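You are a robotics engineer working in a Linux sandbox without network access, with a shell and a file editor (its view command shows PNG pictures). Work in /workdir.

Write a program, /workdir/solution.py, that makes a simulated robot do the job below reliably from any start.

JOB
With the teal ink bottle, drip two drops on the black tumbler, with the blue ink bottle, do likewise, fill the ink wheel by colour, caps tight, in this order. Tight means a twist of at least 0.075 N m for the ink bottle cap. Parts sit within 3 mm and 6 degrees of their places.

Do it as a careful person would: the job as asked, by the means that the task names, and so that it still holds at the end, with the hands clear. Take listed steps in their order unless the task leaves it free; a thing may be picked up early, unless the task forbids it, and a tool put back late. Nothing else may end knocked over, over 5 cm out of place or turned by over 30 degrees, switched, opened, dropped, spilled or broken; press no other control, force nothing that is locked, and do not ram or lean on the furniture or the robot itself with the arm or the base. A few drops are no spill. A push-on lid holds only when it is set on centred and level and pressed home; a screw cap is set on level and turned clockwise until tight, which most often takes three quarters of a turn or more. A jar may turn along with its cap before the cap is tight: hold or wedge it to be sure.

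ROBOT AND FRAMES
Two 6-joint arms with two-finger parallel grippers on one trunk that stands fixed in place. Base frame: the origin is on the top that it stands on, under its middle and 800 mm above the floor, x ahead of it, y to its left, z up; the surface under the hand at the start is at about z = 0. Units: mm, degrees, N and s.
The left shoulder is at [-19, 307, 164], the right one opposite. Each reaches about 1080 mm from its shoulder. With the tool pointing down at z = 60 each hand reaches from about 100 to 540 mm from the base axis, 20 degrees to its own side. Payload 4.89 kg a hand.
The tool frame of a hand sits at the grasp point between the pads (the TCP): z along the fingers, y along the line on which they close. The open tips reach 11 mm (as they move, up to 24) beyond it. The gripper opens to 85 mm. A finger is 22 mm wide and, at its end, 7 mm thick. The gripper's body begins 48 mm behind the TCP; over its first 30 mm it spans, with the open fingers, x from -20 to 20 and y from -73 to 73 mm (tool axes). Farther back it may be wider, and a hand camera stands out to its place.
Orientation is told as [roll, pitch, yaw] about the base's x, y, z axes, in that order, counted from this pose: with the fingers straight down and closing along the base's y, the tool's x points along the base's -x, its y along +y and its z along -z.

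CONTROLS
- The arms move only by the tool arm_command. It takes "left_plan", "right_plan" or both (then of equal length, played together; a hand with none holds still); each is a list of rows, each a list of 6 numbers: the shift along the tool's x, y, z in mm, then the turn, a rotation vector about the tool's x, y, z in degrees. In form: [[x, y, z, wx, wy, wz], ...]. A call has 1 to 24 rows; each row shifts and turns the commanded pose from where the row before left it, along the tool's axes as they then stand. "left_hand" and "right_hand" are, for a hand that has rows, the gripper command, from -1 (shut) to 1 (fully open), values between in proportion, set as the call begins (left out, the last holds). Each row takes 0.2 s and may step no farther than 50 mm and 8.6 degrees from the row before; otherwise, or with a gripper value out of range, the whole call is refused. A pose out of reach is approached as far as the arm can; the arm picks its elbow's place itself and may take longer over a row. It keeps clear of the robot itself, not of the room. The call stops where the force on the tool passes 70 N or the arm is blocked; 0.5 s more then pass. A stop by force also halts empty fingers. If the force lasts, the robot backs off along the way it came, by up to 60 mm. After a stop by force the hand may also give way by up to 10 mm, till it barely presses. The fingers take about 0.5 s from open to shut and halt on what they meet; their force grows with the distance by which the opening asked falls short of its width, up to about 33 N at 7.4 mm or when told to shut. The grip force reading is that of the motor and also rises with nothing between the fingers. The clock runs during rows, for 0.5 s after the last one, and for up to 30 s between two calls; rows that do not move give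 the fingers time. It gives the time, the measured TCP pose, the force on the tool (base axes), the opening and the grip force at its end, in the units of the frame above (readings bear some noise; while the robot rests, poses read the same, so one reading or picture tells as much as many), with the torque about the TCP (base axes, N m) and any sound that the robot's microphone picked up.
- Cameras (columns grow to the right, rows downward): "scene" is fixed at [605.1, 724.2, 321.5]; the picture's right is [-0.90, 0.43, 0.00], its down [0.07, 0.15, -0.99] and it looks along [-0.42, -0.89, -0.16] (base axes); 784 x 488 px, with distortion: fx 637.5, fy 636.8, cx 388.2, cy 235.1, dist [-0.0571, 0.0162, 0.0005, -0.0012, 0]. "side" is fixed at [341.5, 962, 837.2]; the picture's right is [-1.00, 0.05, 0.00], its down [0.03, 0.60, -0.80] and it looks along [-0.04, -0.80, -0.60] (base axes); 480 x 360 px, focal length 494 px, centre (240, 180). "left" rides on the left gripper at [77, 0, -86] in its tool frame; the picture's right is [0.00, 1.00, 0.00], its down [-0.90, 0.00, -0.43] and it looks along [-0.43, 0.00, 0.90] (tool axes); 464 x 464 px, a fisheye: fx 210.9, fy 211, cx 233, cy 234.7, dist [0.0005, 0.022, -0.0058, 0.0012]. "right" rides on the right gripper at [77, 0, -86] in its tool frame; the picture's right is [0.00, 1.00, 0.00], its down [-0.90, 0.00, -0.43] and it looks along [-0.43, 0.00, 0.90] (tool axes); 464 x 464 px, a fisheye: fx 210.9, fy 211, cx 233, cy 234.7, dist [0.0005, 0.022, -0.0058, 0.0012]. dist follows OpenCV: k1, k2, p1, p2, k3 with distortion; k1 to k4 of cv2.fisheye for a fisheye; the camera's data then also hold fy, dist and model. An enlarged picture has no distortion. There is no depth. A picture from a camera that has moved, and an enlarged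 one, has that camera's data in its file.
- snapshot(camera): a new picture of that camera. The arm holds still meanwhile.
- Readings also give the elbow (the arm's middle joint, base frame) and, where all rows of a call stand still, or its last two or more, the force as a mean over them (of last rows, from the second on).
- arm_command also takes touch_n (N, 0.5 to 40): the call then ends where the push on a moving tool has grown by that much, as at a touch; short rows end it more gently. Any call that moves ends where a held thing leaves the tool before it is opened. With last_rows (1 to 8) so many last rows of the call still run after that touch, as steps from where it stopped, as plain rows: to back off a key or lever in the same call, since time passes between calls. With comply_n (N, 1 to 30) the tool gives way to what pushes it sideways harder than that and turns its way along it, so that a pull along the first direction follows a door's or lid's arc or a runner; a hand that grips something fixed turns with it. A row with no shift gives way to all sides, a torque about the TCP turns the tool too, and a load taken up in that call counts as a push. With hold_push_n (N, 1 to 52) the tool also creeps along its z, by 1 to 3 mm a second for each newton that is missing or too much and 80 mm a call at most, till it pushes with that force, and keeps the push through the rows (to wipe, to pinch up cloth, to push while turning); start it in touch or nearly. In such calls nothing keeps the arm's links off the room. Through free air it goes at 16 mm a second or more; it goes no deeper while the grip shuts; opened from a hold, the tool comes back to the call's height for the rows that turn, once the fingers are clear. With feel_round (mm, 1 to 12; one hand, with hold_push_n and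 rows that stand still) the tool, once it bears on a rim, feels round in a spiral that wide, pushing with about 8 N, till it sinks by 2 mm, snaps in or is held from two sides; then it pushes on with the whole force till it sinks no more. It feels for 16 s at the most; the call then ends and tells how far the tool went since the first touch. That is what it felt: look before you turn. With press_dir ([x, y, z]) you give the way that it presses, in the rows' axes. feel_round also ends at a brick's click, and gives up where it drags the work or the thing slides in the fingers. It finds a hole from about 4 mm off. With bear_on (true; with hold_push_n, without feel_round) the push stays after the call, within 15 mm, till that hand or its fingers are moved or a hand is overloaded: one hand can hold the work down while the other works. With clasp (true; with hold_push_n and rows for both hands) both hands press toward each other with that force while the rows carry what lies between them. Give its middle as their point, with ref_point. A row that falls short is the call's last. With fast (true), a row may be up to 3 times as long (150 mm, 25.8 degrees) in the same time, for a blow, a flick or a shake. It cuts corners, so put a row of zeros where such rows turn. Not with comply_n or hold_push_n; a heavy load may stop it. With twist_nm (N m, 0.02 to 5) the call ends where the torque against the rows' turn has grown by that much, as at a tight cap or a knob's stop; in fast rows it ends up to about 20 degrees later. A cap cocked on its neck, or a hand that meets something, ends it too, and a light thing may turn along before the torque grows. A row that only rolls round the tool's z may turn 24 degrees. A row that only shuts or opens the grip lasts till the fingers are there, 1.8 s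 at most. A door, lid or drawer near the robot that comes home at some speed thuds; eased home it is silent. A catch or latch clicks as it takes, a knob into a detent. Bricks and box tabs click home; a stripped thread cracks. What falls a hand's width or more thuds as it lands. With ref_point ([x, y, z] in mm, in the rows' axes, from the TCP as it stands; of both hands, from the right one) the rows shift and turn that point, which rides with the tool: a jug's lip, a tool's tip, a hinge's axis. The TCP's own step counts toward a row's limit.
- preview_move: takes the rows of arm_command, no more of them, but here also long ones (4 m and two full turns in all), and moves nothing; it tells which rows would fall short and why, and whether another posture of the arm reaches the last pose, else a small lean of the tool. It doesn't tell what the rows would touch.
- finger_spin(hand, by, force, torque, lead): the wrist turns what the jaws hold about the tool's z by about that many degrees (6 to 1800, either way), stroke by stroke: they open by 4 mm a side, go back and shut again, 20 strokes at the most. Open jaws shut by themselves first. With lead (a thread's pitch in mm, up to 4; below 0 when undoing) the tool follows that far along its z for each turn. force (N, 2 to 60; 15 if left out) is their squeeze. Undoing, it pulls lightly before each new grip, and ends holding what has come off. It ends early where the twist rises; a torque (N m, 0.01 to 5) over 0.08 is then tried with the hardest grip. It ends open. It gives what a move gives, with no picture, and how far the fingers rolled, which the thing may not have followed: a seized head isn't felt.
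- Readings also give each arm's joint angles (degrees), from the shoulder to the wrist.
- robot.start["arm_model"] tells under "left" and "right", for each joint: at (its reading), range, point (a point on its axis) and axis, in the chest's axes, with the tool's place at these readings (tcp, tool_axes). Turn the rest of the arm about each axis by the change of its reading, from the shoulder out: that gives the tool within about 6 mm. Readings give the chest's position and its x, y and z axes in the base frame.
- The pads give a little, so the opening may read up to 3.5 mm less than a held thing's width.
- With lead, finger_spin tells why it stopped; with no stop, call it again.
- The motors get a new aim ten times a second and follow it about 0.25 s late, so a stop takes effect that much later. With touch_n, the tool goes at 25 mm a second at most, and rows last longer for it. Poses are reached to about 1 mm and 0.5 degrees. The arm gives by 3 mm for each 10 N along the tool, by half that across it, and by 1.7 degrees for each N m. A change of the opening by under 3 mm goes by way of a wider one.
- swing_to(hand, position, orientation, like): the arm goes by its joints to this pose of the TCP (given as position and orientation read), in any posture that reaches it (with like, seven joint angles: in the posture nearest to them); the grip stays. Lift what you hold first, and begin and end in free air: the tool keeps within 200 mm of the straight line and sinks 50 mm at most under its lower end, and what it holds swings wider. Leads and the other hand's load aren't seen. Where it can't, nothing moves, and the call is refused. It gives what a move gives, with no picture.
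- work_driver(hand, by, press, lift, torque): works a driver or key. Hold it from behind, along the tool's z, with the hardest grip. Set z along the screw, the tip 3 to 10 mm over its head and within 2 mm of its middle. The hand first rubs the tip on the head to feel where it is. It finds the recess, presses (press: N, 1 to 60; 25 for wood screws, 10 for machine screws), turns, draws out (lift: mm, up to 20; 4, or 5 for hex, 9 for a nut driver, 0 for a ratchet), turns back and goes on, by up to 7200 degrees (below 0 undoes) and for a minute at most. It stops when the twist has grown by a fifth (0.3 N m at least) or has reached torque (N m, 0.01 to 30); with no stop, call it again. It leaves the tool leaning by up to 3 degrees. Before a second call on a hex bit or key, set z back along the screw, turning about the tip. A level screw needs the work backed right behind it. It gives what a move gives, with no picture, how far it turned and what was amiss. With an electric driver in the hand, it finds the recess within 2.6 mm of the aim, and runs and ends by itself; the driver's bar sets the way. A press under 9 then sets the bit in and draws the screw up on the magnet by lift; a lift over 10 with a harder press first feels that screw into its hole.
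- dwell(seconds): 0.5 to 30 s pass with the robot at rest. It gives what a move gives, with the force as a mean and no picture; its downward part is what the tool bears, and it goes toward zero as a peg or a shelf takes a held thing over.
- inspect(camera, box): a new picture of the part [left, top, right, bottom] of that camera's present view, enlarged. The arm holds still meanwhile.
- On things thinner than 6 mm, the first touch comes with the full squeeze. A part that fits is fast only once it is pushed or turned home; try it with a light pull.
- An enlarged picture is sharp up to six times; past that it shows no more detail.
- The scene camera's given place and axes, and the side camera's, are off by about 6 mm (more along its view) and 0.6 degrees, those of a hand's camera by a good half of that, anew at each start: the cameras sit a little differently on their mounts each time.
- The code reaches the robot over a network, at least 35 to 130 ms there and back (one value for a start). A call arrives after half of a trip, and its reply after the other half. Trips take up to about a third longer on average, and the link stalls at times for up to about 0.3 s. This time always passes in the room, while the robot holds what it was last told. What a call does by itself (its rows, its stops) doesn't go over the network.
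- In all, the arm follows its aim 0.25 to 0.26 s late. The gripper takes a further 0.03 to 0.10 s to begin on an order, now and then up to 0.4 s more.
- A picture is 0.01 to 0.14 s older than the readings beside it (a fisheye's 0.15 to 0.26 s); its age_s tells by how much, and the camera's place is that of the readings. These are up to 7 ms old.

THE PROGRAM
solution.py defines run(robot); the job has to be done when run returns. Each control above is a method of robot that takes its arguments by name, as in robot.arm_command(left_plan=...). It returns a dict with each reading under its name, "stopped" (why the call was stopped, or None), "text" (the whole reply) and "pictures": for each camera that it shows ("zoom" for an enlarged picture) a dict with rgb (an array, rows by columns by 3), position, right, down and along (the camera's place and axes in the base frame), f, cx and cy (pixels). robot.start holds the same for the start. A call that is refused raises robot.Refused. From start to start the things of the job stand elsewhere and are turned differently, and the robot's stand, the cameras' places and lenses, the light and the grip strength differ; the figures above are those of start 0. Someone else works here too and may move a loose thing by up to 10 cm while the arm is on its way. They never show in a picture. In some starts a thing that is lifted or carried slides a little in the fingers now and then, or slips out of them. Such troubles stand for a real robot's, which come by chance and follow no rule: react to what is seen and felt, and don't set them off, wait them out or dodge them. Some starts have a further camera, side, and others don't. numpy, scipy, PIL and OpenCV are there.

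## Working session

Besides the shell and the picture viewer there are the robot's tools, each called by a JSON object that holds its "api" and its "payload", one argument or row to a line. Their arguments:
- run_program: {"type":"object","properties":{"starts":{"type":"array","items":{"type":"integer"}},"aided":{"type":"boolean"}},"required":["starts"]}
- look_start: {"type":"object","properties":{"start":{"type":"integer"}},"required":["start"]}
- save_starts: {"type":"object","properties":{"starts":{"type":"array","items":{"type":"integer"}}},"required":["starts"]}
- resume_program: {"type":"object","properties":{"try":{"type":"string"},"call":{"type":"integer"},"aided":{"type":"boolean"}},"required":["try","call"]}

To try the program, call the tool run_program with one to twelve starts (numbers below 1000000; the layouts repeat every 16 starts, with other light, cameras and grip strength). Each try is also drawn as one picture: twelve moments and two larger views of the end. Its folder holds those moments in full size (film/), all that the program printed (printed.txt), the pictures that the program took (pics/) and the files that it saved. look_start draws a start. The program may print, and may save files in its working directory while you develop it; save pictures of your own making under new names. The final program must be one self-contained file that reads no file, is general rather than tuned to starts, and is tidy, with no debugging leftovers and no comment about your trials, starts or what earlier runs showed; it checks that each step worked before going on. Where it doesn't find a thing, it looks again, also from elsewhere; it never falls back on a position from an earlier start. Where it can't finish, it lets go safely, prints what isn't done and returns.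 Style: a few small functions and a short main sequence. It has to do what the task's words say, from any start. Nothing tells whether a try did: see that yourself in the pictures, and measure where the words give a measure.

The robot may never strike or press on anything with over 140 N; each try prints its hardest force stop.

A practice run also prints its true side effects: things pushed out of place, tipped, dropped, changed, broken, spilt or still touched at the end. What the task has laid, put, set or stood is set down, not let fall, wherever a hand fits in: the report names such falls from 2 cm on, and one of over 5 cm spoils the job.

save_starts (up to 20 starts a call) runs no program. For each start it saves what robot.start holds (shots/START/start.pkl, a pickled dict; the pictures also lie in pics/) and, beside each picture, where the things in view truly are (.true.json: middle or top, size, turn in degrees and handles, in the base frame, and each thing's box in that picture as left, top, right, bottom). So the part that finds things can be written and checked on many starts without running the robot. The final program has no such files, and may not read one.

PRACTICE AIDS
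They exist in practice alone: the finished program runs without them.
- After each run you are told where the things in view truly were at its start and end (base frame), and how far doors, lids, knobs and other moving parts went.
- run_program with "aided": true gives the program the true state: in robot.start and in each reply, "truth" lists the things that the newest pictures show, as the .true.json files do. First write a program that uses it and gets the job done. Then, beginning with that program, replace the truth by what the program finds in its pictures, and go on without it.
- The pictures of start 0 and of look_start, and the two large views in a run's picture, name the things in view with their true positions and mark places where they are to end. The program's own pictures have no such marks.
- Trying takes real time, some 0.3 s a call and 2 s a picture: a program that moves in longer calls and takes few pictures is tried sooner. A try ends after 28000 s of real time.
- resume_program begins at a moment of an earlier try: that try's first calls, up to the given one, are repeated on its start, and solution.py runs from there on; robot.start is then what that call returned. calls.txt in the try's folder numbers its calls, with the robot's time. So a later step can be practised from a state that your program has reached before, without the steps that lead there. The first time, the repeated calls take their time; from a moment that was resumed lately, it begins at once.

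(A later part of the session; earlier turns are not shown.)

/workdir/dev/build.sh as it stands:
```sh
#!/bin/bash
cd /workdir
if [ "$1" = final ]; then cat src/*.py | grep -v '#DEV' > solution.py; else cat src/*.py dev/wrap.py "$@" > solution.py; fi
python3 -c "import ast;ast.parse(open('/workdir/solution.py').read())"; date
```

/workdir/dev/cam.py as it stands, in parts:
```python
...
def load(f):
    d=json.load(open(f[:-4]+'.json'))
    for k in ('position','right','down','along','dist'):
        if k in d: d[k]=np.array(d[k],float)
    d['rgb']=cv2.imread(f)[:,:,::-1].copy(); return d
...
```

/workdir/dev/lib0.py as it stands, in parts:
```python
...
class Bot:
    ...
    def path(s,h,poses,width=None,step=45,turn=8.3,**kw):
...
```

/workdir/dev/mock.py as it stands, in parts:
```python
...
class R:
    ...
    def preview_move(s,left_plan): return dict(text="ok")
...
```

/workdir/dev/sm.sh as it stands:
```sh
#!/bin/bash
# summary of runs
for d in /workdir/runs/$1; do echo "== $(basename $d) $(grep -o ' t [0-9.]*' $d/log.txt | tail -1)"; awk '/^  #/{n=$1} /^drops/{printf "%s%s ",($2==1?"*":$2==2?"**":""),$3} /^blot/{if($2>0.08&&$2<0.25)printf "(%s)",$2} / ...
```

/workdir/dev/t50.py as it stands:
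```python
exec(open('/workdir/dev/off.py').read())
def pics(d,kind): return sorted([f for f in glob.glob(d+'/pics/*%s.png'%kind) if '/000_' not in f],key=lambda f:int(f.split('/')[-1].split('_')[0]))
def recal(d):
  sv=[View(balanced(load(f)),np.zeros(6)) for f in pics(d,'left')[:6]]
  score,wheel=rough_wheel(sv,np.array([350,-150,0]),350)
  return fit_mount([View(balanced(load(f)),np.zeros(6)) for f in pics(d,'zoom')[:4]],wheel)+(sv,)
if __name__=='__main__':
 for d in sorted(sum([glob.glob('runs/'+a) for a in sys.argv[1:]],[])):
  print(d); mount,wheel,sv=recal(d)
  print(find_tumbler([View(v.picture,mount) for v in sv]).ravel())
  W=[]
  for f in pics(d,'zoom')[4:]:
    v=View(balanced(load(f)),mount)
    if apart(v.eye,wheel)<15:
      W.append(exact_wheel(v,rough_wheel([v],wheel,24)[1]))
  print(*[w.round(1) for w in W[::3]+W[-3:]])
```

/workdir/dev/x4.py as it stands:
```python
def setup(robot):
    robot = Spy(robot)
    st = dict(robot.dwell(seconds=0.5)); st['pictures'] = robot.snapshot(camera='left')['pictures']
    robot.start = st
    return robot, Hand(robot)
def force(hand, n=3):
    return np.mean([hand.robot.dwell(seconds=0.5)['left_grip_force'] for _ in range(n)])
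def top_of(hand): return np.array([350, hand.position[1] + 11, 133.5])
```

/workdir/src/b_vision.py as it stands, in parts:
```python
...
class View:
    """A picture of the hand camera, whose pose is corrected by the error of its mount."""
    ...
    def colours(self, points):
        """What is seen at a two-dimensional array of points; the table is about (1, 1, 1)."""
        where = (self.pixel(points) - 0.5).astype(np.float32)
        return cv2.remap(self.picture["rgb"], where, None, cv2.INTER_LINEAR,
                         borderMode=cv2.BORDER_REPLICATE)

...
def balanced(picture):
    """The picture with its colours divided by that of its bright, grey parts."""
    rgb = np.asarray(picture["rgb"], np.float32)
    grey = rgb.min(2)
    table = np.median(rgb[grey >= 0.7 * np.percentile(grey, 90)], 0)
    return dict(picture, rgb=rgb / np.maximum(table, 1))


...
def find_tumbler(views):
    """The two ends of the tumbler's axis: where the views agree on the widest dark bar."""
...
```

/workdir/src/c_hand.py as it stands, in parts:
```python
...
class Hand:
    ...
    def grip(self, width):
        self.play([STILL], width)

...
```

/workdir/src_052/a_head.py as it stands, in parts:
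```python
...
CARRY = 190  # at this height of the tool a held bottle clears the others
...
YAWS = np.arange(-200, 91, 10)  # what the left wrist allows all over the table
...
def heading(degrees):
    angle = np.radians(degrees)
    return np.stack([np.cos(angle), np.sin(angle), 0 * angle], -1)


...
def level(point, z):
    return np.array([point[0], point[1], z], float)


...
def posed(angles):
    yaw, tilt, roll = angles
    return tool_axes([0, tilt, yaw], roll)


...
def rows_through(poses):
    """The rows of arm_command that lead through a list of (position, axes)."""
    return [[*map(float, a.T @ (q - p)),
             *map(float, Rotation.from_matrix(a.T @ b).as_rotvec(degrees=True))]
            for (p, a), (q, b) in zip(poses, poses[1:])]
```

View /workdir/view/a.png

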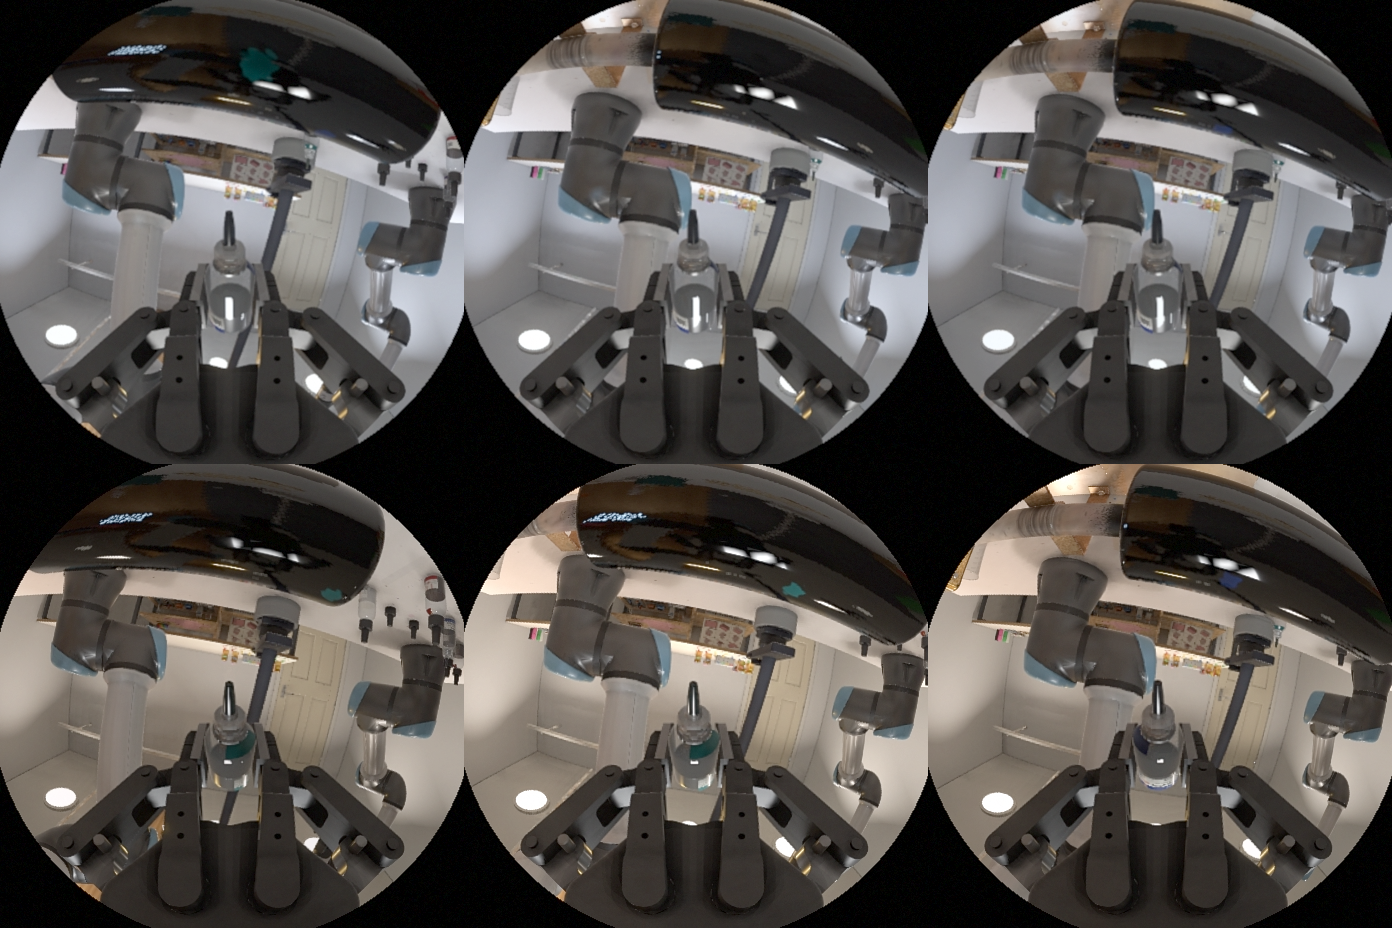

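```bash
cd /workdir && cat > dev/t54.py <<'EOF'
__name__='x'
exec(open('/workdir/dev/t50.py').read())
import pickle,os
def log(*a): pass
def info(d):
  if not os.path.exists(d+'/cal.pkl'):
    mount,wheel,sv=recal(d); near,far=sorted(find_tumbler([View(v.picture,mount) for v in sv]),key=lambda p:p[1]); pickle.dump((mount,near,far),open(d+'/cal.pkl','wb'))
  mount,near,far=pickle.load(open(d+'/cal.pkl','rb')); groups=[]
  for f in pics(d,'left'):
    p=load(f)
    if p['along'][2]<-0.85 and p['position'][2]>280: continue
    v=View(balanced(p),mount)
    if not groups or norm(groups[-1][-1].eye-v.eye)>15: groups.append([])
    groups[-1].append(v)
  return near,far,groups
def runs(): return sorted(sum([glob.glob('runs/'+a) for a in sys.argv[1:]],[]),key=lambda d:int(d.split('start')[1]))
if 't54' in sys.argv[0]:
 for d in runs():
  near,far,groups=info(d); dy=50*(int(d.split('start')[1])%16 in (0,5)); o=[]
  for k,g in enumerate(groups):
    x,y=np.mgrid[-16:30:0.5,-58:20:0.5]; y=y+g[0].eye[1]-5; P=np.dstack([350+x,y,96+np.sqrt(37.5**2-x**2)])
    def T(v):
      r,gr,b=np.moveaxis(cv2.GaussianBlur(v.colours(P),(0,0),2),2,0); l=r if k<2 else gr; return (b-l)/(b+l+0.1)
    D=T(g[-1])-ndimage.maximum_filter(T(g[0]),5); m=D>0.6*D.max()
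    o.append('%5.1f %5.0f (%.2f)'%(x[m].mean(),y[m].mean()-dy,D.max()))
  print(d[14:].rjust(4),' |'.join(o),g[0].eye.round(0)[[0,2]])
EOF
python3 dev/t54.py '049_*' '052_*' '054_*'
```

```text
  61   8.0    47 (0.41) |  7.3   143 (0.44) |  6.6    87 (0.26) |  6.8   171 (0.34) [442. 191.]
  65   3.6    48 (0.44) | 11.9   151 (0.52) |  4.1   101 (0.35) |  8.4   176 (0.41) [443. 191.]
  71   5.8    50 (0.39) | 12.6   161 (0.72) | 10.8    93 (0.29) |  7.1   174 (0.35) [438. 193.]
  76   8.5    47 (0.41) |  6.6   135 (0.51) |  2.2    99 (0.29) |  1.2   175 (0.39) [440. 187.]
  83   8.9    59 (0.40) |  7.3   133 (0.50) |  7.7    89 (0.28) |  5.5   172 (0.34) [441. 192.]
  92   7.5    66 (0.37) |  5.9   131 (0.50) |  9.4   112 (0.32) |  9.4   174 (0.35) [444. 189.]
  96   5.1    48 (0.37) |  9.5   131 (0.49) |  8.7    90 (0.31) | 11.2   180 (0.31) [447. 191.]
  97   6.8    65 (0.42) |  5.0   135 (0.52) |  4.1    94 (0.30) |  5.9   174 (0.36) [444. 194.]
  98   4.0    63 (0.47) |  4.0   134 (0.60) |  7.5    91 (0.33) |  8.0   179 (0.38) [443. 199.]
  99   3.5    48 (0.35) |  3.2   132 (0.52) |  6.1   100 (0.27) |  6.8   185 (0.32) [442. 189.]
 100   6.6    61 (0.41) |  7.8   132 (0.53) |  8.5    89 (0.28) |  7.2   173 (0.37) [442. 188.]
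 101   1.4    55 (0.41) | 11.4   172 (0.62) |  6.3    94 (0.33) | 11.6   177 (0.36) [446. 197.]
 102  12.1    45 (0.48) |  4.1   129 (0.53) |  6.6    94 (0.34) | 10.2   185 (0.37) [435. 193.]
 103  11.2    59 (0.38) |  9.5   143 (0.51) |  3.0   142 (0.21) |  7.9   174 (0.37) [443. 189.]
 104   1.2    62 (0.37) | 13.4   150 (0.59) |  7.6    99 (0.26) |  8.7   169 (0.33) [446. 192.]
 105   5.7    58 (0.44) | 13.2   170 (0.57) |  8.0    95 (0.30) | 10.1   177 (0.36) [440. 191.]
 106   8.0    55 (0.38) |  8.7   146 (0.49) | 11.6    91 (0.27) |  9.0   178 (0.34) [443. 194.]
 107   4.9    45 (0.32) |  9.5   145 (0.70) |  8.4    94 (0.25) | 12.3   184 (0.31) [445. 190.]
 108   5.0    50 (0.36) | 12.0   150 (0.53) |  8.3    90 (0.29) | 11.0   171 (0.36) [454. 194.]
 109   7.1    64 (0.42) |  9.6   133 (0.61) |  7.0    93 (0.33) |  5.4   177 (0.38) [440. 198.]
 110  10.1    56 (0.37) | 10.8   135 (0.56) |  3.1    92 (0.29) | 11.5   203 (0.39) [446. 191.]
 111   4.6    50 (0.44) |  9.2   138 (0.47) |  4.7    95 (0.28) |  7.9   179 (0.33) [452. 189.]
 112   7.0    55 (0.45) | 11.8   155 (0.42) |  6.6    98 (0.34) | 14.1   201 (0.39) [447. 190.]
 117   7.2    66 (0.42) |  6.0   134 (0.51) |  9.5   101 (0.40) [440. 192.]
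 131   5.1    41 (0.43) |  6.6   126 (0.52) |  5.3    92 (0.30) | 11.4   185 (0.37) [455. 191.]
 146  10.3    43 (0.31) |  8.1   128 (0.48) | -0.4    85 (0.21) |  1.5   183 (0.26) [453. 188.]
```

```bash
cd /workdir && dev/build.sh; awk '$1>=318 && $1<=440{printf "%s:%s%s ",$1,substr($4,1,2),""} END{print ""}' runs/054_start109/calls.txt; python3 - <<'EOF'
import pickle,glob
for f in sorted(glob.glob('/workdir/shots/*/start.pkl')):
    s=pickle.load(open(f,'rb')); print(f.split('/')[3],s['arm_model']['left']['point'][0],s['arm_model']['right']['point'][0],s['chest position'],end='; ')
EOF
```

```text
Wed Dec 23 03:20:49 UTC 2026
318:ar 319:ar 320:ar 321:in 322:pr 323:ar 324:ar 325:ar 326:ar 327:ar 328:ar 329:ar 330:ar 331:sn 332:ar 333:sn 334:ar 335:sn 336:ar 337:ar 338:sn 339:ar 340:sn 341:ar 342:sn 343:ar 344:in 345:ar 346:ar 347:in 348:pr 349:pr 350:pr 351:pr 352:pr 353:pr 354:pr 355:pr 356:pr 357:pr 358:pr 359:pr 360:pr 361:pr 362:pr 363:pr 364:pr 365:pr 366:pr 367:pr 368:pr 369:pr 370:pr 371:pr 372:pr 373:pr 374:pr 375:pr 376:pr 377:pr 378:ar 379:ar 380:ar 381:sn 382:ar 383:sn 384:ar 385:sn 386:ar 387:ar 388:sn 389:ar 390:sn 391:ar 392:sn 393:ar 394:in 395:ar 396:ar 397:in 398:pr 399:pr 400:pr 401:pr 402:pr 403:pr 404:pr 405:pr 406:pr 407:pr 408:pr 409:pr 410:pr 411:pr 412:pr 413:pr 414:pr 415:pr 416:pr 417:pr 418:pr 419:pr 420:pr 421:pr 422:pr 423:pr 424:pr 425:pr 426:pr 427:pr 428:ar 429:ar 430:ar 431:sn 432:ar 433:sn 434:ar 435:sn 436:ar 437:ar 438:sn 439:ar 440:sn 
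0 [60.0, 420.0, 0.0] [60.0, -420.0, 0.0] [-0.2, 0.0, 164.0]; 1 [60.0, 420.0, 0.0] [60.0, -420.0, 0.0] [-0.2, -0.2, 163.9]; 10 [60.0, 420.0, 0.0] [60.0, -420.0, 0.0] [-0.1, -0.1, 164.1]; 1000 [60.0, 420.0, 0.0] [60.0, -420.0, 0.0] [-0.2, -0.3, 164.0]; 1001 [60.0, 420.0, 0.0] [60.0, -420.0, 0.0] [-0.0, -0.2, 164.1]; 1002 [60.0, 420.0, 0.0] [60.0, -420.0, 0.0] [0.1, 0.2, 164.1]; 1003 [60.0, 420.0, 0.0] [60.0, -420.0, 0.0] [-0.0, -0.2, 164.0]; 11 [60.0, 420.0, 0.0] [60.0, -420.0, 0.0] [0.1, 0.0, 164.0]; 12 [60.0, 420.0, 0.0] [60.0, -420.0, 0.0] [-0.2, -0.3, 163.9]; 13 [60.0, 420.0, 0.0] [60.0, -420.0, 0.0] [0.0, -0.2, 163.8]; 14 [60.0, 420.0, 0.0] [60.0, -420.0, 0.0] [0.1, -0.1, 164.1]; 15 [60.0, 420.0, 0.0] [60.0, -420.0, 0.0] [-0.0, -0.0, 163.9]; 16 [60.0, 420.0, 0.0] [60.0, -420.0, 0.0] [0.0, 0.0, 164.0]; 18 [60.0, 420.0, 0.0] [60.0, -420.0, 0.0] [0.0, -0.1, 164.0]; 2 [60.0, 420.0, 0.0] [60.0, -420.0, 0.0] [0.1, 0.0, 164.1]; 23 [60.0, 420.0, 0.0] [60.0, -420.0, 0.0] [0.1, 0.1, 164.0]; 28 [60.0, 420.0, 0.0] [60.0, -420.0, 0.0] [-0.1, -0.1, 164.0]; 3 [60.0, 420.0, 0.0] [60.0, -420.0, 0.0] [0.1, -0.0, 163.9]; 31 [60.0, 420.0, 0.0] [60.0, -420.0, 0.0] [-0.0, -0.2, 164.0]; 39 [60.0, 420.0, 0.0] [60.0, -420.0, 0.0] [0.2, -0.0, 164.1]; 4 [60.0, 420.0, 0.0] [60.0, -420.0, 0.0] [0.1, 0.1, 164.0]; 44 [60.0, 420.0, 0.0] [60.0, -420.0, 0.0] [0.1, -0.1, 164.2]; 5 [60.0, 420.0, 0.0] [60.0, -420.0, 0.0] [-0.1, 0.0, 164.0]; 6 [60.0, 420.0, 0.0] [60.0, -420.0, 0.0] [-0.0, 0.1, 164.0]; 60 [60.0, 420.0, 0.0] [60.0, -420.0, 0.0] [0.1, -0.0, 163.9]; 7 [60.0, 420.0, 0.0] [60.0, -420.0, 0.0] [-0.0, 0.0, 163.9]; 8 [60.0, 420.0, 0.0] [60.0, -420.0, 0.0] [0.0, -0.2, 164.0]; 9 [60.0, 420.0, 0.0] [60.0, -420.0, 0.0] [0.2, 0.2, 163.9]; 
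```

{"api": "run_program", "payload": {
  "starts": [107,109],
  "aided": true
}}

```text
start 107: the program ran to its end; ended at 647 s after 402 calls; force stops 0; side effects: none; picture: runs/055_start107/film.png
truly, at the start (base frame, mm): teal ink bottle middle [226.0, -210.0, 43.0], turned -168.0 degrees; black tumbler middle [350.0, 135.0, 96.0], turned 0.0 degrees; blue ink bottle middle [246.0, -271.0, 43.0], turned -169.0 degrees; red ink bottle middle [307.0, -132.0, 43.0], turned -96.0 degrees; orange ink bottle middle [283.0, -209.0, 43.0], turned -87.0 degrees; yellow ink bottle middle [365.0, -324.0, 43.0], turned -105.0 degrees; green ink bottle middle [299.0, -329.0, 43.0], turned -173.0 degrees; purple ink bottle middle [251.0, -320.0, 43.0], turned 98.0 degrees; pink ink bottle middle [165.0, -308.0, 43.0], turned -105.0 degrees; white ink bottle middle [186.0, -119.0, 43.0], turned -52.0 degrees; ink bottle cap middle [159.0, -188.0, 17.0], turned -89.0 degrees; ink bottle cap middle [162.0, -233.0, 17.0], turned -90.0 degrees; lid middle [535.0, -180.0, 83.0], turned -65.0 degrees; dial middle [550.0, -120.0, 48.0], turned to 0.0 degrees (shut 0.0, open 355.0); ring light button middle [706.0, 46.0, 52.0], slid to -0.0 (shut 0.0, open 3.0); ink bottle cap middle [251.0, -320.0, 73.0], turned 98.0 degrees
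truly, at the end (base frame, mm): teal ink bottle middle [471.0, -221.0, 55.0], turned 99.0 degrees; black tumbler middle [350.0, 134.0, 96.0], turned 0.0 degrees; blue ink bottle middle [446.0, -251.0, 55.0], turned -129.0 degrees; red ink bottle middle [374.0, -164.0, 55.0], turned -64.0 degrees; orange ink bottle middle [408.0, -145.0, 55.0], turned -91.0 degrees; yellow ink bottle middle [447.0, -152.0, 55.0], turned -96.0 degrees; green ink bottle middle [471.0, -182.0, 55.0], turned 169.0 degrees; purple ink bottle middle [408.0, -257.0, 55.0], turned 131.0 degrees; pink ink bottle middle [374.0, -238.0, 55.0], turned -95.0 degrees; white ink bottle middle [361.0, -201.0, 55.0], turned -50.0 degrees; ink bottle cap middle [471.0, -221.0, 85.0], turned 53.0 degrees; ink bottle cap middle [446.0, -251.0, 85.0], turned 140.0 degrees; ink bottle cap middle [361.0, -201.0, 85.0], turned -50.0 degrees; ink bottle cap middle [374.0, -238.0, 85.0], turned -95.0 degrees; ink bottle cap middle [374.0, -164.0, 85.0], turned -64.0 degrees; ink bottle cap middle [408.0, -257.0, 85.0], turned 131.0 degrees
truly, parts that move: dial turns from 0 (shut) to 355 (open) degrees: 0 at the start, 0 to 0 on the way, 0 at the end; ring light button slides from 0 (shut) to 3 (open) mm: -0 at the start, -0 to -0 on the way, -0 at the end; drive socket turns from 0 (shut) to 360 (open) degrees: 2441 at the start, 2441 to 3903.1 on the way, 3903.1 at the end; turner switch turns from -12 (shut) to 12 (open) degrees: 12 at the start, 12 to 12 on the way, 12 at the end
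Done.

start 109: the program ran to its end; ended at 792 s after 492 calls; force stops 0; side effects: none; picture: runs/055_start109/film.png
truly, at the start (base frame, mm): teal ink bottle middle [208.0, -203.0, 43.0], turned -69.0 degrees; black tumbler middle [350.0, 135.0, 96.0], turned 0.0 degrees; blue ink bottle middle [245.0, -273.0, 43.0], turned 71.0 degrees; red ink bottle middle [285.0, -165.0, 43.0], turned 113.0 degrees; orange ink bottle middle [264.0, -219.0, 43.0], turned -79.0 degrees; yellow ink bottle middle [294.0, -274.0, 43.0], turned -92.0 degrees; green ink bottle middle [422.0, -329.0, 43.0], turned 163.0 degrees; purple ink bottle middle [217.0, -331.0, 43.0], turned -67.0 degrees; pink ink bottle middle [176.0, -394.0, 43.0], turned 95.0 degrees; white ink bottle middle [194.0, -87.0, 43.0], turned -57.0 degrees; ink bottle cap middle [158.0, -179.0, 17.0], turned -87.0 degrees; ink bottle cap middle [162.0, -233.0, 17.0], turned -90.0 degrees; alcohol spray bottle trigger middle [649.0, -550.0, 180.0], turned to -0.0 degrees (shut 0.0, open 20.0); white tumbler middle [675.0, -439.0, 285.0], turned -90.0 degrees; pink foam arm middle [675.0, -435.0, 175.0], turned -90.0 degrees; lid middle [535.0, -180.0, 83.0], turned -65.0 degrees
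truly, at the end (base frame, mm): teal ink bottle middle [471.0, -221.0, 55.0], turned -160.0 degrees; black tumbler middle [350.0, 134.0, 96.0], turned 0.0 degrees; blue ink bottle middle [446.0, -251.0, 55.0], turned 116.0 degrees; red ink bottle middle [374.0, -164.0, 55.0], turned 149.0 degrees; orange ink bottle middle [408.0, -145.0, 55.0], turned -90.0 degrees; yellow ink bottle middle [446.0, -152.0, 55.0], turned -107.0 degrees; green ink bottle middle [471.0, -182.0, 55.0], turned 88.0 degrees; purple ink bottle middle [407.0, -257.0, 55.0], turned -30.0 degrees; pink ink bottle middle [373.0, -238.0, 55.0], turned -109.0 degrees; white ink bottle middle [360.0, -201.0, 55.0], turned -57.0 degrees; ink bottle cap middle [446.0, -251.0, 85.0], turned 143.0 degrees; ink bottle cap middle [471.0, -221.0, 85.0], turned 40.0 degrees; ink bottle cap middle [360.0, -201.0, 85.0], turned -57.0 degrees; ink bottle cap middle [373.0, -238.0, 85.0], turned -109.0 degrees; ink bottle cap middle [374.0, -164.0, 85.0], turned 149.0 degrees; ink bottle cap middle [407.0, -257.0, 85.0], turned -30.0 degrees
truly, parts that move: alcohol spray bottle trigger turns from 0 (shut) to 20 (open) degrees: -0 at the start, -0 to -0 on the way, -0 at the end; drive socket turns from 0 (shut) to 360 (open) degrees: 353.2 at the start, 353.2 to 8002.1 on the way, 8002.1 at the end; dial turns from 0 (shut) to 355 (open) degrees: 0 at the start, 0 to 0 on the way, 0 at the end; turner switch turns from -12 (shut) to 12 (open) degrees: 12 at the start, 12 to 12 on the way, 12 at the end
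Trouble: something is in the way of the fingers
Done.
```

```bash
cd /workdir; dev/sm.sh '055_*'; grep -B14 -m1 TROUBLE runs/055_start109/log.txt | cut -c1-190
```

```text
== 055_start107  t 646.7
4.6 4.7 5.0 8.5 8.5 8.5 *12.0 *15.1 4.1 5.6 6.2 *9.3 8.9 8.1 12.4 12.1 12.3 *15.6 te:-0 bl:-0 wh:-0 re:-0 or:-0 pi:-0 pu:1 ye:-0 gr:0 CAPt:10 CAPb:10 Tre:0 Tor:0 Tye:0 Tgr:0 Tte:0 Tbl:0 Tpu:0 Tpi:0 Twh:0 
== 055_start109  t 791.6
3.2 3.0 2.9 5.7 6.4 6.0 *7.9 10.5 10.4 9.7 12.3 12.2 12.0 12.0 12.5 12.6 *16.2 3.6 3.9 3.2 5.5 5.6 6.2 *7.7 10.2 10.4 10.5 12.1 12.5 12.4 12.2 *16.6 te:-0 bl:-0 wh:-0 re:0 or:-0 ye:-0 gr:-0 pu:-1 
   #329 something is in the way of the fingers
pi:-0 CAPt:16 CAPt:16 CAPt:10 CAPb:10 Tre:0 Tor:0 Tye:0 Tgr:0 Tte:0 Tbl:0 Tpu:0 Tpi:0 Twh:0 
  #318 arm_c plan=8 t 475.7 [ 408.1 -256.9  119.8] [  0.2   0.  -30.3] F [-0.9  0.2 -0.7] M 0.02 w 22.1 g 20.5 q7 22.4  
  #319 arm_c plan=2 t 476.6 [ 407.4 -255.6  118.9] [  0.2   0.1 -30.3] F [ 0.4 -0.3  0.3] M 0.02 w 22.1 g 20.8 q7 22.4  
  #320 arm_c plan=2 t 477.6 [ 407.2 -256.6  118.8] [  0.2   0.1 -30.3] F [ 0.4 -0.2 -0.6] M 0.0 w 22.1 g 20.6 q7 22.5  
  #321 arm_c plan=9 touch_n=9 t 480.0 [ 406.1 -256.7   88.6] [  0.2   0.  -30.3] F [ 0.2 -0.3  0.5] M -0.02 w 22.1 g 20.9 q7 22.5 STOP stopped in row 9 (left hand): the force on the tool cha
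seat purple -0.6
  #322 arm_c plan=1 hand=29.1 t 480.9 [ 406.1 -256.7   88.6] [  0.2   0.  -30.3] F [0.6 0.7 0. ] M 0.0 w 28.8 g 0.0 q7 22.5  
  #323 arm_c plan=20 t 485.5 [ 201.  -321.6  200. ] [-0.1  0.  69.9] F [-0.4 -0.2 -0.5] M 0.0 w 28.8 g 0.1 q7 139.0  
  #324 inspect
locate capped pink 0.4 [ 175.76 -394.15    0.  ] [ 175.66 -394.34    0.  ] [0. 0. 1.]
  #325 preview_move
  #326 arm_c plan=24 hand=35.0 t 491.5 [ 192.  -366.6  193.7] [ -0.1 -12.1 -87.2] F [-0.3  0.1 -0.3] M 0.01 w 34.8 g 0.0 q7 -17.1  
  #327 arm_c plan=19 hand=35.0 t 495.9 [ 184.5 -396.1  134.3] [  0.2 -20.1 169.9] F [-0.3  0.3 -0.1] M 0.01 w 34.8 g 0.1 q7 -124.7  
  #328 arm_c plan=2 t 496.8 [ 183.9 -395.8  117.7] [  0.2 -20.1 169.9] F [0.1 0.3 0.1] M 0.01 w 34.8 g 0.1 q7 -124.6  
  #329 arm_c plan=9 touch_n=5 t 498.8 [ 182.9 -396.3   90.7] [  0.2 -20.1 169.9] F [-0.7 -0.6 -0.1] M 0.02 w 34.8 g 0.1 q7 -124.6  
TROUBLE something is in the way of the fingers
```

```bash
cd /workdir && cat > dev/x9.py <<'EOF'
import re
def run(robot):
    raw = robot
    robot, hand = setup(robot)
    hand.angles = np.array([70., 0, 0]); print(hand.position, hand.width, hand.reading['right_joint angles'])
    seen = {}
    def test(foot, tilt, yaw):
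        goal = level(foot, 78) + 0.4 * tilt * heading(yaw); angles = (yaw, tilt, 0)
        above, halfway = level(goal, CARRY), (hand.angles + angles) / 2
        t = raw.preview_move(left_plan=rows_through([(hand.position, hand.axes), (above, posed(halfway)), (above, posed(angles)), (goal, posed(angles))]))['text']
        seen.setdefault(re.sub(r'[-\d.]+', '', t)[:150], t[:330])
        return '.' if 'fall short' in t else '#'
    for width in (85, 35):
        hand.grip(width); hand.grip(width)
        for foot in [(175.7, -394.3), (165, -400)]:
            for tilt in (0, -20, 20, -35, 35):
                print(width, foot, '%3d' % tilt, ''.join(test(foot, tilt, yaw) for yaw in YAWS))
    for t in list(seen.values())[:5]: print(t)
EOF
dev/build.sh dev/x4.py dev/x9.py; grep -A16 "locate capped pink" runs/055_start109/log.txt | grep -v "preview\|guess" | cut -c1-150 | sed -n 18,30p; grep -c preview runs/055_start109/log.txt; grep -h -A2 preview runs/03[1-9]_*/log.txt runs/041*/log.txt | grep "hand=35" | grep " 13[3-6]\.. *\]" | sed 's/.* t [0-9.]* //; s/ F .*//' | tr '\n' ';'
```

```text
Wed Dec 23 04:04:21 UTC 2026
locate capped pink 0.42 [ 175.66 -394.34    0.  ] [ 176.07 -394.31    0.  ] [0. 0. 1.]
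  #352 arm_c plan=24 hand=35.0 t 553.6 [ 191.6 -367.   194.3] [  0.2 -12.5 -87.4] F [-1.   0.2  0.5] M -0.03 w 35.6 g 0.1 q7 -17.3  
  #353 arm_c plan=19 hand=35.0 t 558.0 [ 183.6 -397.3  135.1] [  0.3 -19.9 170.1] F [-0.5  0.8 -0.7] M 0.01 w 35.6 g 0.0 q7 -124.4  
  #354 arm_c plan=2 t 558.9 [ 184.  -395.8  118.7] [  0.3 -19.9 170.1] F [-0.6  0.4  0. ] M -0.01 w 35.6 g 0.0 q7 -124.4  
  #355 arm_c plan=10 touch_n=5 t 561.5 [ 185.3 -394.2   77.4] [  0.3 -19.9 170.1] F [0.3 0.1 0.7] M 0.0 w 35.6 g 0.0 q7 -124.5  
  #356 arm_c plan=1 hand=0.0 t 562.4 [ 185.3 -394.2   77.4] [  0.3 -19.9 170.1] F [ 0.9 -0.3  0.5] M -0.01 w 21.1 g 21.2 q7 -124.5  
  #357 arm_c plan=6 t 564.2 [ 185.8 -394.1  190.4] [  0.3 -19.9 170.1] F [-0.2  0.1  0.8] M 0.02 w 21.1 g 20.9 q7 -124.6  
  #358 arm_c plan=24 t 569.9 [116.9  78.4 190.1] [  0.3 -20.  -20.1] F [-0.5 -0.2  0.1] M -0.01 w 21.1 g 20.8 q7 46.9  
  #359 arm_c plan=5 t 571.5 [117.6  79.1  98.4] [  0.2 -20.1 -20.1] F [ 0.2  0.6 -0.4] M -0.01 w 21.1 g 20.8 q7 46.6  
  #360 arm_c plan=7 touch_n=3 t 573.3 [118.1  79.1  77.1] [  0.2 -20.1 -20.1] F [-1.   0.2  0.8] M -0.01 w 21.1 g 21.0 q7 46.6 STOP stopped in row 7 (
  #361 arm_c plan=1 hand=37.1 t 574.3 [118.1  79.   77. ] [  0.1 -20.1 -20.1] F [0.4 0.2 0.3] M -0.02 w 37.9 g 0.0 q7 46.5  
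  #362 arm_c plan=4 t 575.9 [117.6  78.8 134.2] [  0.1 -20.1 -20.1] F [-1.1 -0.7 -0.7] M 0.0 w 37.2 g 0.1 q7 46.6  
  #363 arm_c plan=11 hand=35.0 t 578.6 [128.1  77.1 136.2] [ -0.1  -0.1 -20.2] F [-0.5  0.1 -0.3] M 0.01 w 35.3 g 0.1 q7 36.0  
2
[ 172.6 -325.1  133.8] [  0.2 -19.9 170. ];[ 169.6 -320.9  136.1] [  0.  -20.1 160.2];[ 162.1 -336.4  133.9] [   0.3  -19.8 -170.3];[ 195.4 -416.   134.6] [  0.  -20.1 170.2];[ 184.8 -394.6  134.7] [  0.3 -20.  169.9];[ 193.9 -392.2  135.2] [  0.1 -20.  160. ];
```

{"api": "resume_program", "payload": {
  "try": "054_start109",
  "call": 347,
  "aided": true
}}

```text
start 109: the program ran to its end; ended at 577 s after 606 calls; force stops 0; side effects: none; picture: runs/056_start109/film.png
truly, at the start (base frame, mm): teal ink bottle middle [208.0, -203.0, 43.0], turned -69.0 degrees; black tumbler middle [350.0, 135.0, 96.0], turned 0.0 degrees; blue ink bottle middle [245.0, -273.0, 43.0], turned 71.0 degrees; red ink bottle middle [285.0, -165.0, 43.0], turned 113.0 degrees; orange ink bottle middle [264.0, -219.0, 43.0], turned -79.0 degrees; yellow ink bottle middle [294.0, -274.0, 43.0], turned -92.0 degrees; green ink bottle middle [422.0, -329.0, 43.0], turned 163.0 degrees; purple ink bottle middle [217.0, -331.0, 43.0], turned -67.0 degrees; pink ink bottle middle [176.0, -394.0, 43.0], turned 95.0 degrees; white ink bottle middle [194.0, -87.0, 43.0], turned -57.0 degrees; ink bottle cap middle [158.0, -179.0, 17.0], turned -87.0 degrees; ink bottle cap middle [162.0, -233.0, 17.0], turned -90.0 degrees; alcohol spray bottle trigger middle [649.0, -550.0, 180.0], turned to -0.0 degrees (shut 0.0, open 20.0); white tumbler middle [675.0, -439.0, 285.0], turned -90.0 degrees; pink foam arm middle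 [675.0, -435.0, 175.0], turned -90.0 degrees; lid middle [535.0, -180.0, 83.0], turned -65.0 degrees
truly, at the end (base frame, mm): teal ink bottle middle [469.0, -220.0, 55.0], turned -151.0 degrees; black tumbler middle [350.0, 134.0, 96.0], turned 0.0 degrees; blue ink bottle middle [445.0, -249.0, 55.0], turned 120.0 degrees; red ink bottle middle [372.0, -163.0, 55.0], turned 144.0 degrees; orange ink bottle middle [405.0, -144.0, 55.0], turned -78.0 degrees; yellow ink bottle middle [444.0, -151.0, 55.0], turned -113.0 degrees; green ink bottle middle [470.0, -180.0, 55.0], turned 93.0 degrees; purple ink bottle middle [406.0, -256.0, 55.0], turned -47.0 degrees; pink ink bottle middle [176.0, -394.0, 43.0], turned 95.0 degrees; white ink bottle middle [358.0, -201.0, 55.0], turned -59.0 degrees; ink bottle cap middle [158.0, -179.0, 17.0], turned -87.0 degrees; ink bottle cap middle [162.0, -233.0, 17.0], turned -90.0 degrees; ink bottle cap middle [176.0, -394.0, 73.0], turned 95.0 degrees; ink bottle cap middle [299.0, -397.0, 73.0], turned -106.0 degrees; gold ink bottle middle [299.0, -397.0, 43.0], turned -106.0 degrees; ink bottle cap middle [358.0, -201.0, 85.0], turned -59.0 degrees
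truly, parts that move: alcohol spray bottle trigger turns from 0 (shut) to 20 (open) degrees: -0 at the start, -0 to -0 on the way, -0 at the end; drive socket turns from 0 (shut) to 360 (open) degrees: 368.6 at the start, 368.6 to 7935.5 on the way, 7935.5 at the end; dial turns from 0 (shut) to 355 (open) degrees: 0 at the start, 0 to 0 on the way, 0 at the end; turner switch turns from -12 (shut) to 12 (open) degrees: 12 at the start, 12 to 12 on the way, 12 at the end
[ 204.  -321.4  200.1] 85.1 [59.5, -45.2, 0.0, 70.0, 24.9, 89.9, -0.3]
85 (175.7, -394.3)   0 ..............................
85 (175.7, -394.3) -20 ..............................
85 (175.7, -394.3)  20 ...................#####......
85 (175.7, -394.3) -35 .######.......................
85 (175.7, -394.3)  35 ...................######.....
85 (165, -400)   0 ..............................
85 (165, -400) -20 ..............................
85 (165, -400)  20 ..............................
85 (165, -400) -35 ..............................
85 (165, -400)  35 ...................#####......
35 (175.7, -394.3)   0 ..............................
35 (175.7, -394.3) -20 ..#######.....................
35 (175.7, -394.3)  20 ....................#######...
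35 (175.7, -394.3) -35 .#########....................
35 (175.7, -394.3)  35 ...................########...
35 (165, -400)   0 ..............................
35 (165, -400) -20 .....#........................
35 (165, -400)  20 ..............................
35 (165, -400) -35 ....###.......................
35 (165, -400)  35 .......................#......
left hand would fall short: row 1, 2, 3 (row 1: the arm would meet the other arm; short by 8.0 mm and 13.0 degrees; no clear posture reaches the last pose from here; it does with the tool turned by [-14.0, 5.0, 0.0] degrees about the base axes)
left hand would fall short: row 2, 3 (row 2: the arm would meet the other arm; short by 1.0 mm and 116.0 degrees; no clear posture reaches the last pose from here; it does with the tool turned by [-14.0, 6.0, 0.0] degrees about the base axes)
left hand would fall short: row 3 (row 3: the arm would meet the other arm; short by 106.0 mm and 0.0 degrees; no clear posture reaches the last pose from here; it does with the tool turned by [-3.0, 30.0, 0.0] degrees about the base axes)
left hand would fall short: row 3 (row 3: the arm would meet the other arm; short by 81.0 mm and 0.0 degrees; no clear posture reaches the last pose from here)
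left hand would fall short: row 2, 3 (row 2: the arm would meet the other arm; short by 0.0 mm and 120.0 degrees; another posture of the arm reaches the last pose)
```

```bash
cd /workdir && ls && cat dev/ed.py && wc -l src/*.py && cat src/e_*.py
```

```text
dev
pics
runs
shots
solution.py
src
src_032
src_041
src_052
src_v1
start0
view
def sub(f,a,b):
    s=open('/workdir/src/'+f).read(); assert s.count(a)==1,(f,a,s.count(a)); open('/workdir/src/'+f,'w').write(s.replace(a,b))
def cut(f,a,b,new):
    s=open('/workdir/src/'+f).read(); i=s.index(a); j=s.index(b,i+1) if b else len(s); open('/workdir/src/'+f,'w').write(s[:i]+new+s[j:])
A,B,C,D,E,F='a_head.py b_vision.py c_hand.py d_bench.py e_handling.py f_job.py'.split()
  182 src/a_head.py
  281 src/b_vision.py
  154 src/c_hand.py
  143 src/d_bench.py
  124 src/e_handling.py
  186 src/f_job.py
 1070 total


# ---------------------------------------------------------------- taking and setting down

def locate(hand, thing):
    """Find the thing anew, from where the hand is."""
    score, seen = fit_closely(hand.look(thing.middle, 55 if thing.stands else 75), thing)
    log("locate", thing.shape, thing.colour, score, thing.foot, seen.foot, seen.axis)  #DEV
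    if score < FOUND[thing.shape][thing.posture] or apart(seen.middle, thing.middle) > 17:
        raise Trouble("a thing is not where it was")
    thing.foot, thing.axis = seen.foot, seen.axis


def approach(hand, thing, yaw, opening):
    hand.travel(level(thing.middle, 135), (yaw, 0, 0), width=opening)
    locate(hand, thing)


def straddle(hand, thing, grasp):
    """Lower the open fingers on both sides of the thing."""
    hand.settle(level(grasp, 2 * thing.middle[2] + 28))
    hand.sink(grasp[2], 5)
    if hand.position[2] > grasp[2] + 4:
        raise Trouble("something is in the way of the fingers")


def lift(hand, bench, thing):
    if hand.width < 13 or hand.squeeze < 2:
        raise Trouble("the fingers have missed")
    hand.hold(thing)
    bench.things.remove(thing)
    hand.rise()


def take(hand, bench, thing, grasp):
    straddle(hand, thing, grasp)
    hand.grip(0)
    lift(hand, bench, thing)


def grasps_on(thing):
    """The poses (position, angles) in which a hand that may lean can take the thing."""
    if thing.stands:
        top = level(thing.middle, GRIP_HEIGHT[thing.shape] + 2)
        return [(top - 8 * heading(yaw), (yaw, -20, 0)) for yaw in YAWS]
    return [(level(thing.at(along), 28) + 0.3 * tilt * heading(yaw), (yaw, tilt, 0))
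            for along in ([7] if thing.shape == "cap" else [28, 36, 12]) for tilt in (0, 20, -20)
            for yaw in bearing(thing.axis) + np.arange(-2, 2) * 180 if YAWS[0] <= yaw <= YAWS[-1]]


def take_awkward(hand, bench, thing):
    """Lift a thing by the roomiest grasp that is in reach."""
    hover(hand, thing.middle, 70)
    locate(hand, thing)
    for grasp, angles in sorted(grasps_on(thing), key=lambda pose: -bench.room(*pose, thing)):
        if hand.reaches(grasp, angles):
            opening = 35 if thing.stands else 2 * thing.radius + 12
            hand.travel(level(grasp, 135), angles, width=opening)
            return take(hand, bench, thing, grasp)
    raise Trouble("a thing is out of reach")


def pick(hand, bench, thing):
    """Lift a thing by its top; one that fell or is hard to reach is first stood in the open."""
    if thing.posture != UPRIGHT:
        thing = stand_up(hand, bench, thing)
    elif bench.awkward(thing.foot):
        take_awkward(hand, bench, thing)
        thing = set_aside(hand, bench, (AISLE, *hand.angles[1:]))
    height = GRIP_HEIGHT[thing.shape]
    approach(hand, thing, bench.roomy_yaw(thing.at(height), hand.angles[0], thing), 35)
    take(hand, bench, thing, thing.at(height))


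def lower(hand, foot, angles, margin, force=3):
    """Lower the held thing's foot on a point till it touches; tell how far above that it is."""
    goal = foot - posed(angles) @ hand.held.foot
    hand.travel(goal + margin * UP, angles)
    hand.settle(goal + margin * UP)
    if not hand.sink(goal[2] - 7, force):
        raise Trouble("the held thing has touched nothing")
    return hand.position[2] - goal[2]


def set_down(hand, bench, foot, angles, margin=22):
    """Set the held thing on the table and return it."""
    lower(hand, foot, angles, margin)
    thing = replace(hand.held, foot=foot, axis=hand.axes @ hand.held.axis)
    thing.axis = UP if thing.stands else heading(bearing(thing.axis))
    bench.things.append(thing)
    hand.release(16)
    hand.rise(135)
    return thing


def set_aside(hand, bench, angles, margin=22):
    spot = bench.free_spot((-posed(angles) @ hand.held.foot, angles))
    return set_down(hand, bench, spot, angles, margin)


def stand_up(hand, bench, thing):
    """Lay a fallen thing where there is room, take it with a leaning hand and swing it upright."""
    along = 22 if thing.shape == "cap" else 35
    take_awkward(hand, bench, thing)
    yaw = AISLE if hand.held.axis[0] > 0 else AISLE - 180
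    lay = SIDEWAYS if thing.posture == UPTURNED else (yaw, *hand.angles[1:])
    leaning, upright = (AISLE, -30, 0), (AISLE, 60, 0)
    spot = bench.free_spot((26 * UP, lay), (26 * UP, leaning), (along * UP, upright))
    thing = set_down(hand, bench, level(spot + along * heading(AISLE), thing.radius), lay)
    approach(hand, thing, AISLE, 44)
    hand.move((level(thing.at(along), 135), (bearing(-thing.axis), *leaning[1:])))
    take(hand, bench, thing, level(thing.at(along), 26))
    return set_down(hand, bench, spot, upright)


def let_go(hand, bench):
    """Free the hand safely, whatever it was doing."""
    hand.held_width = 8
    if hand.slipped or not hand.held:
        hand.release()
    above = level(hand.position, min(max(hand.position[2], CARRY) + 30, 300))
    hand.move((above, hand.angles), (above, hand.angles * [1, 1, 0]))
    if hand.held:
        set_aside(hand, bench, (AISLE, hand.angles[1], 0), 45)
```

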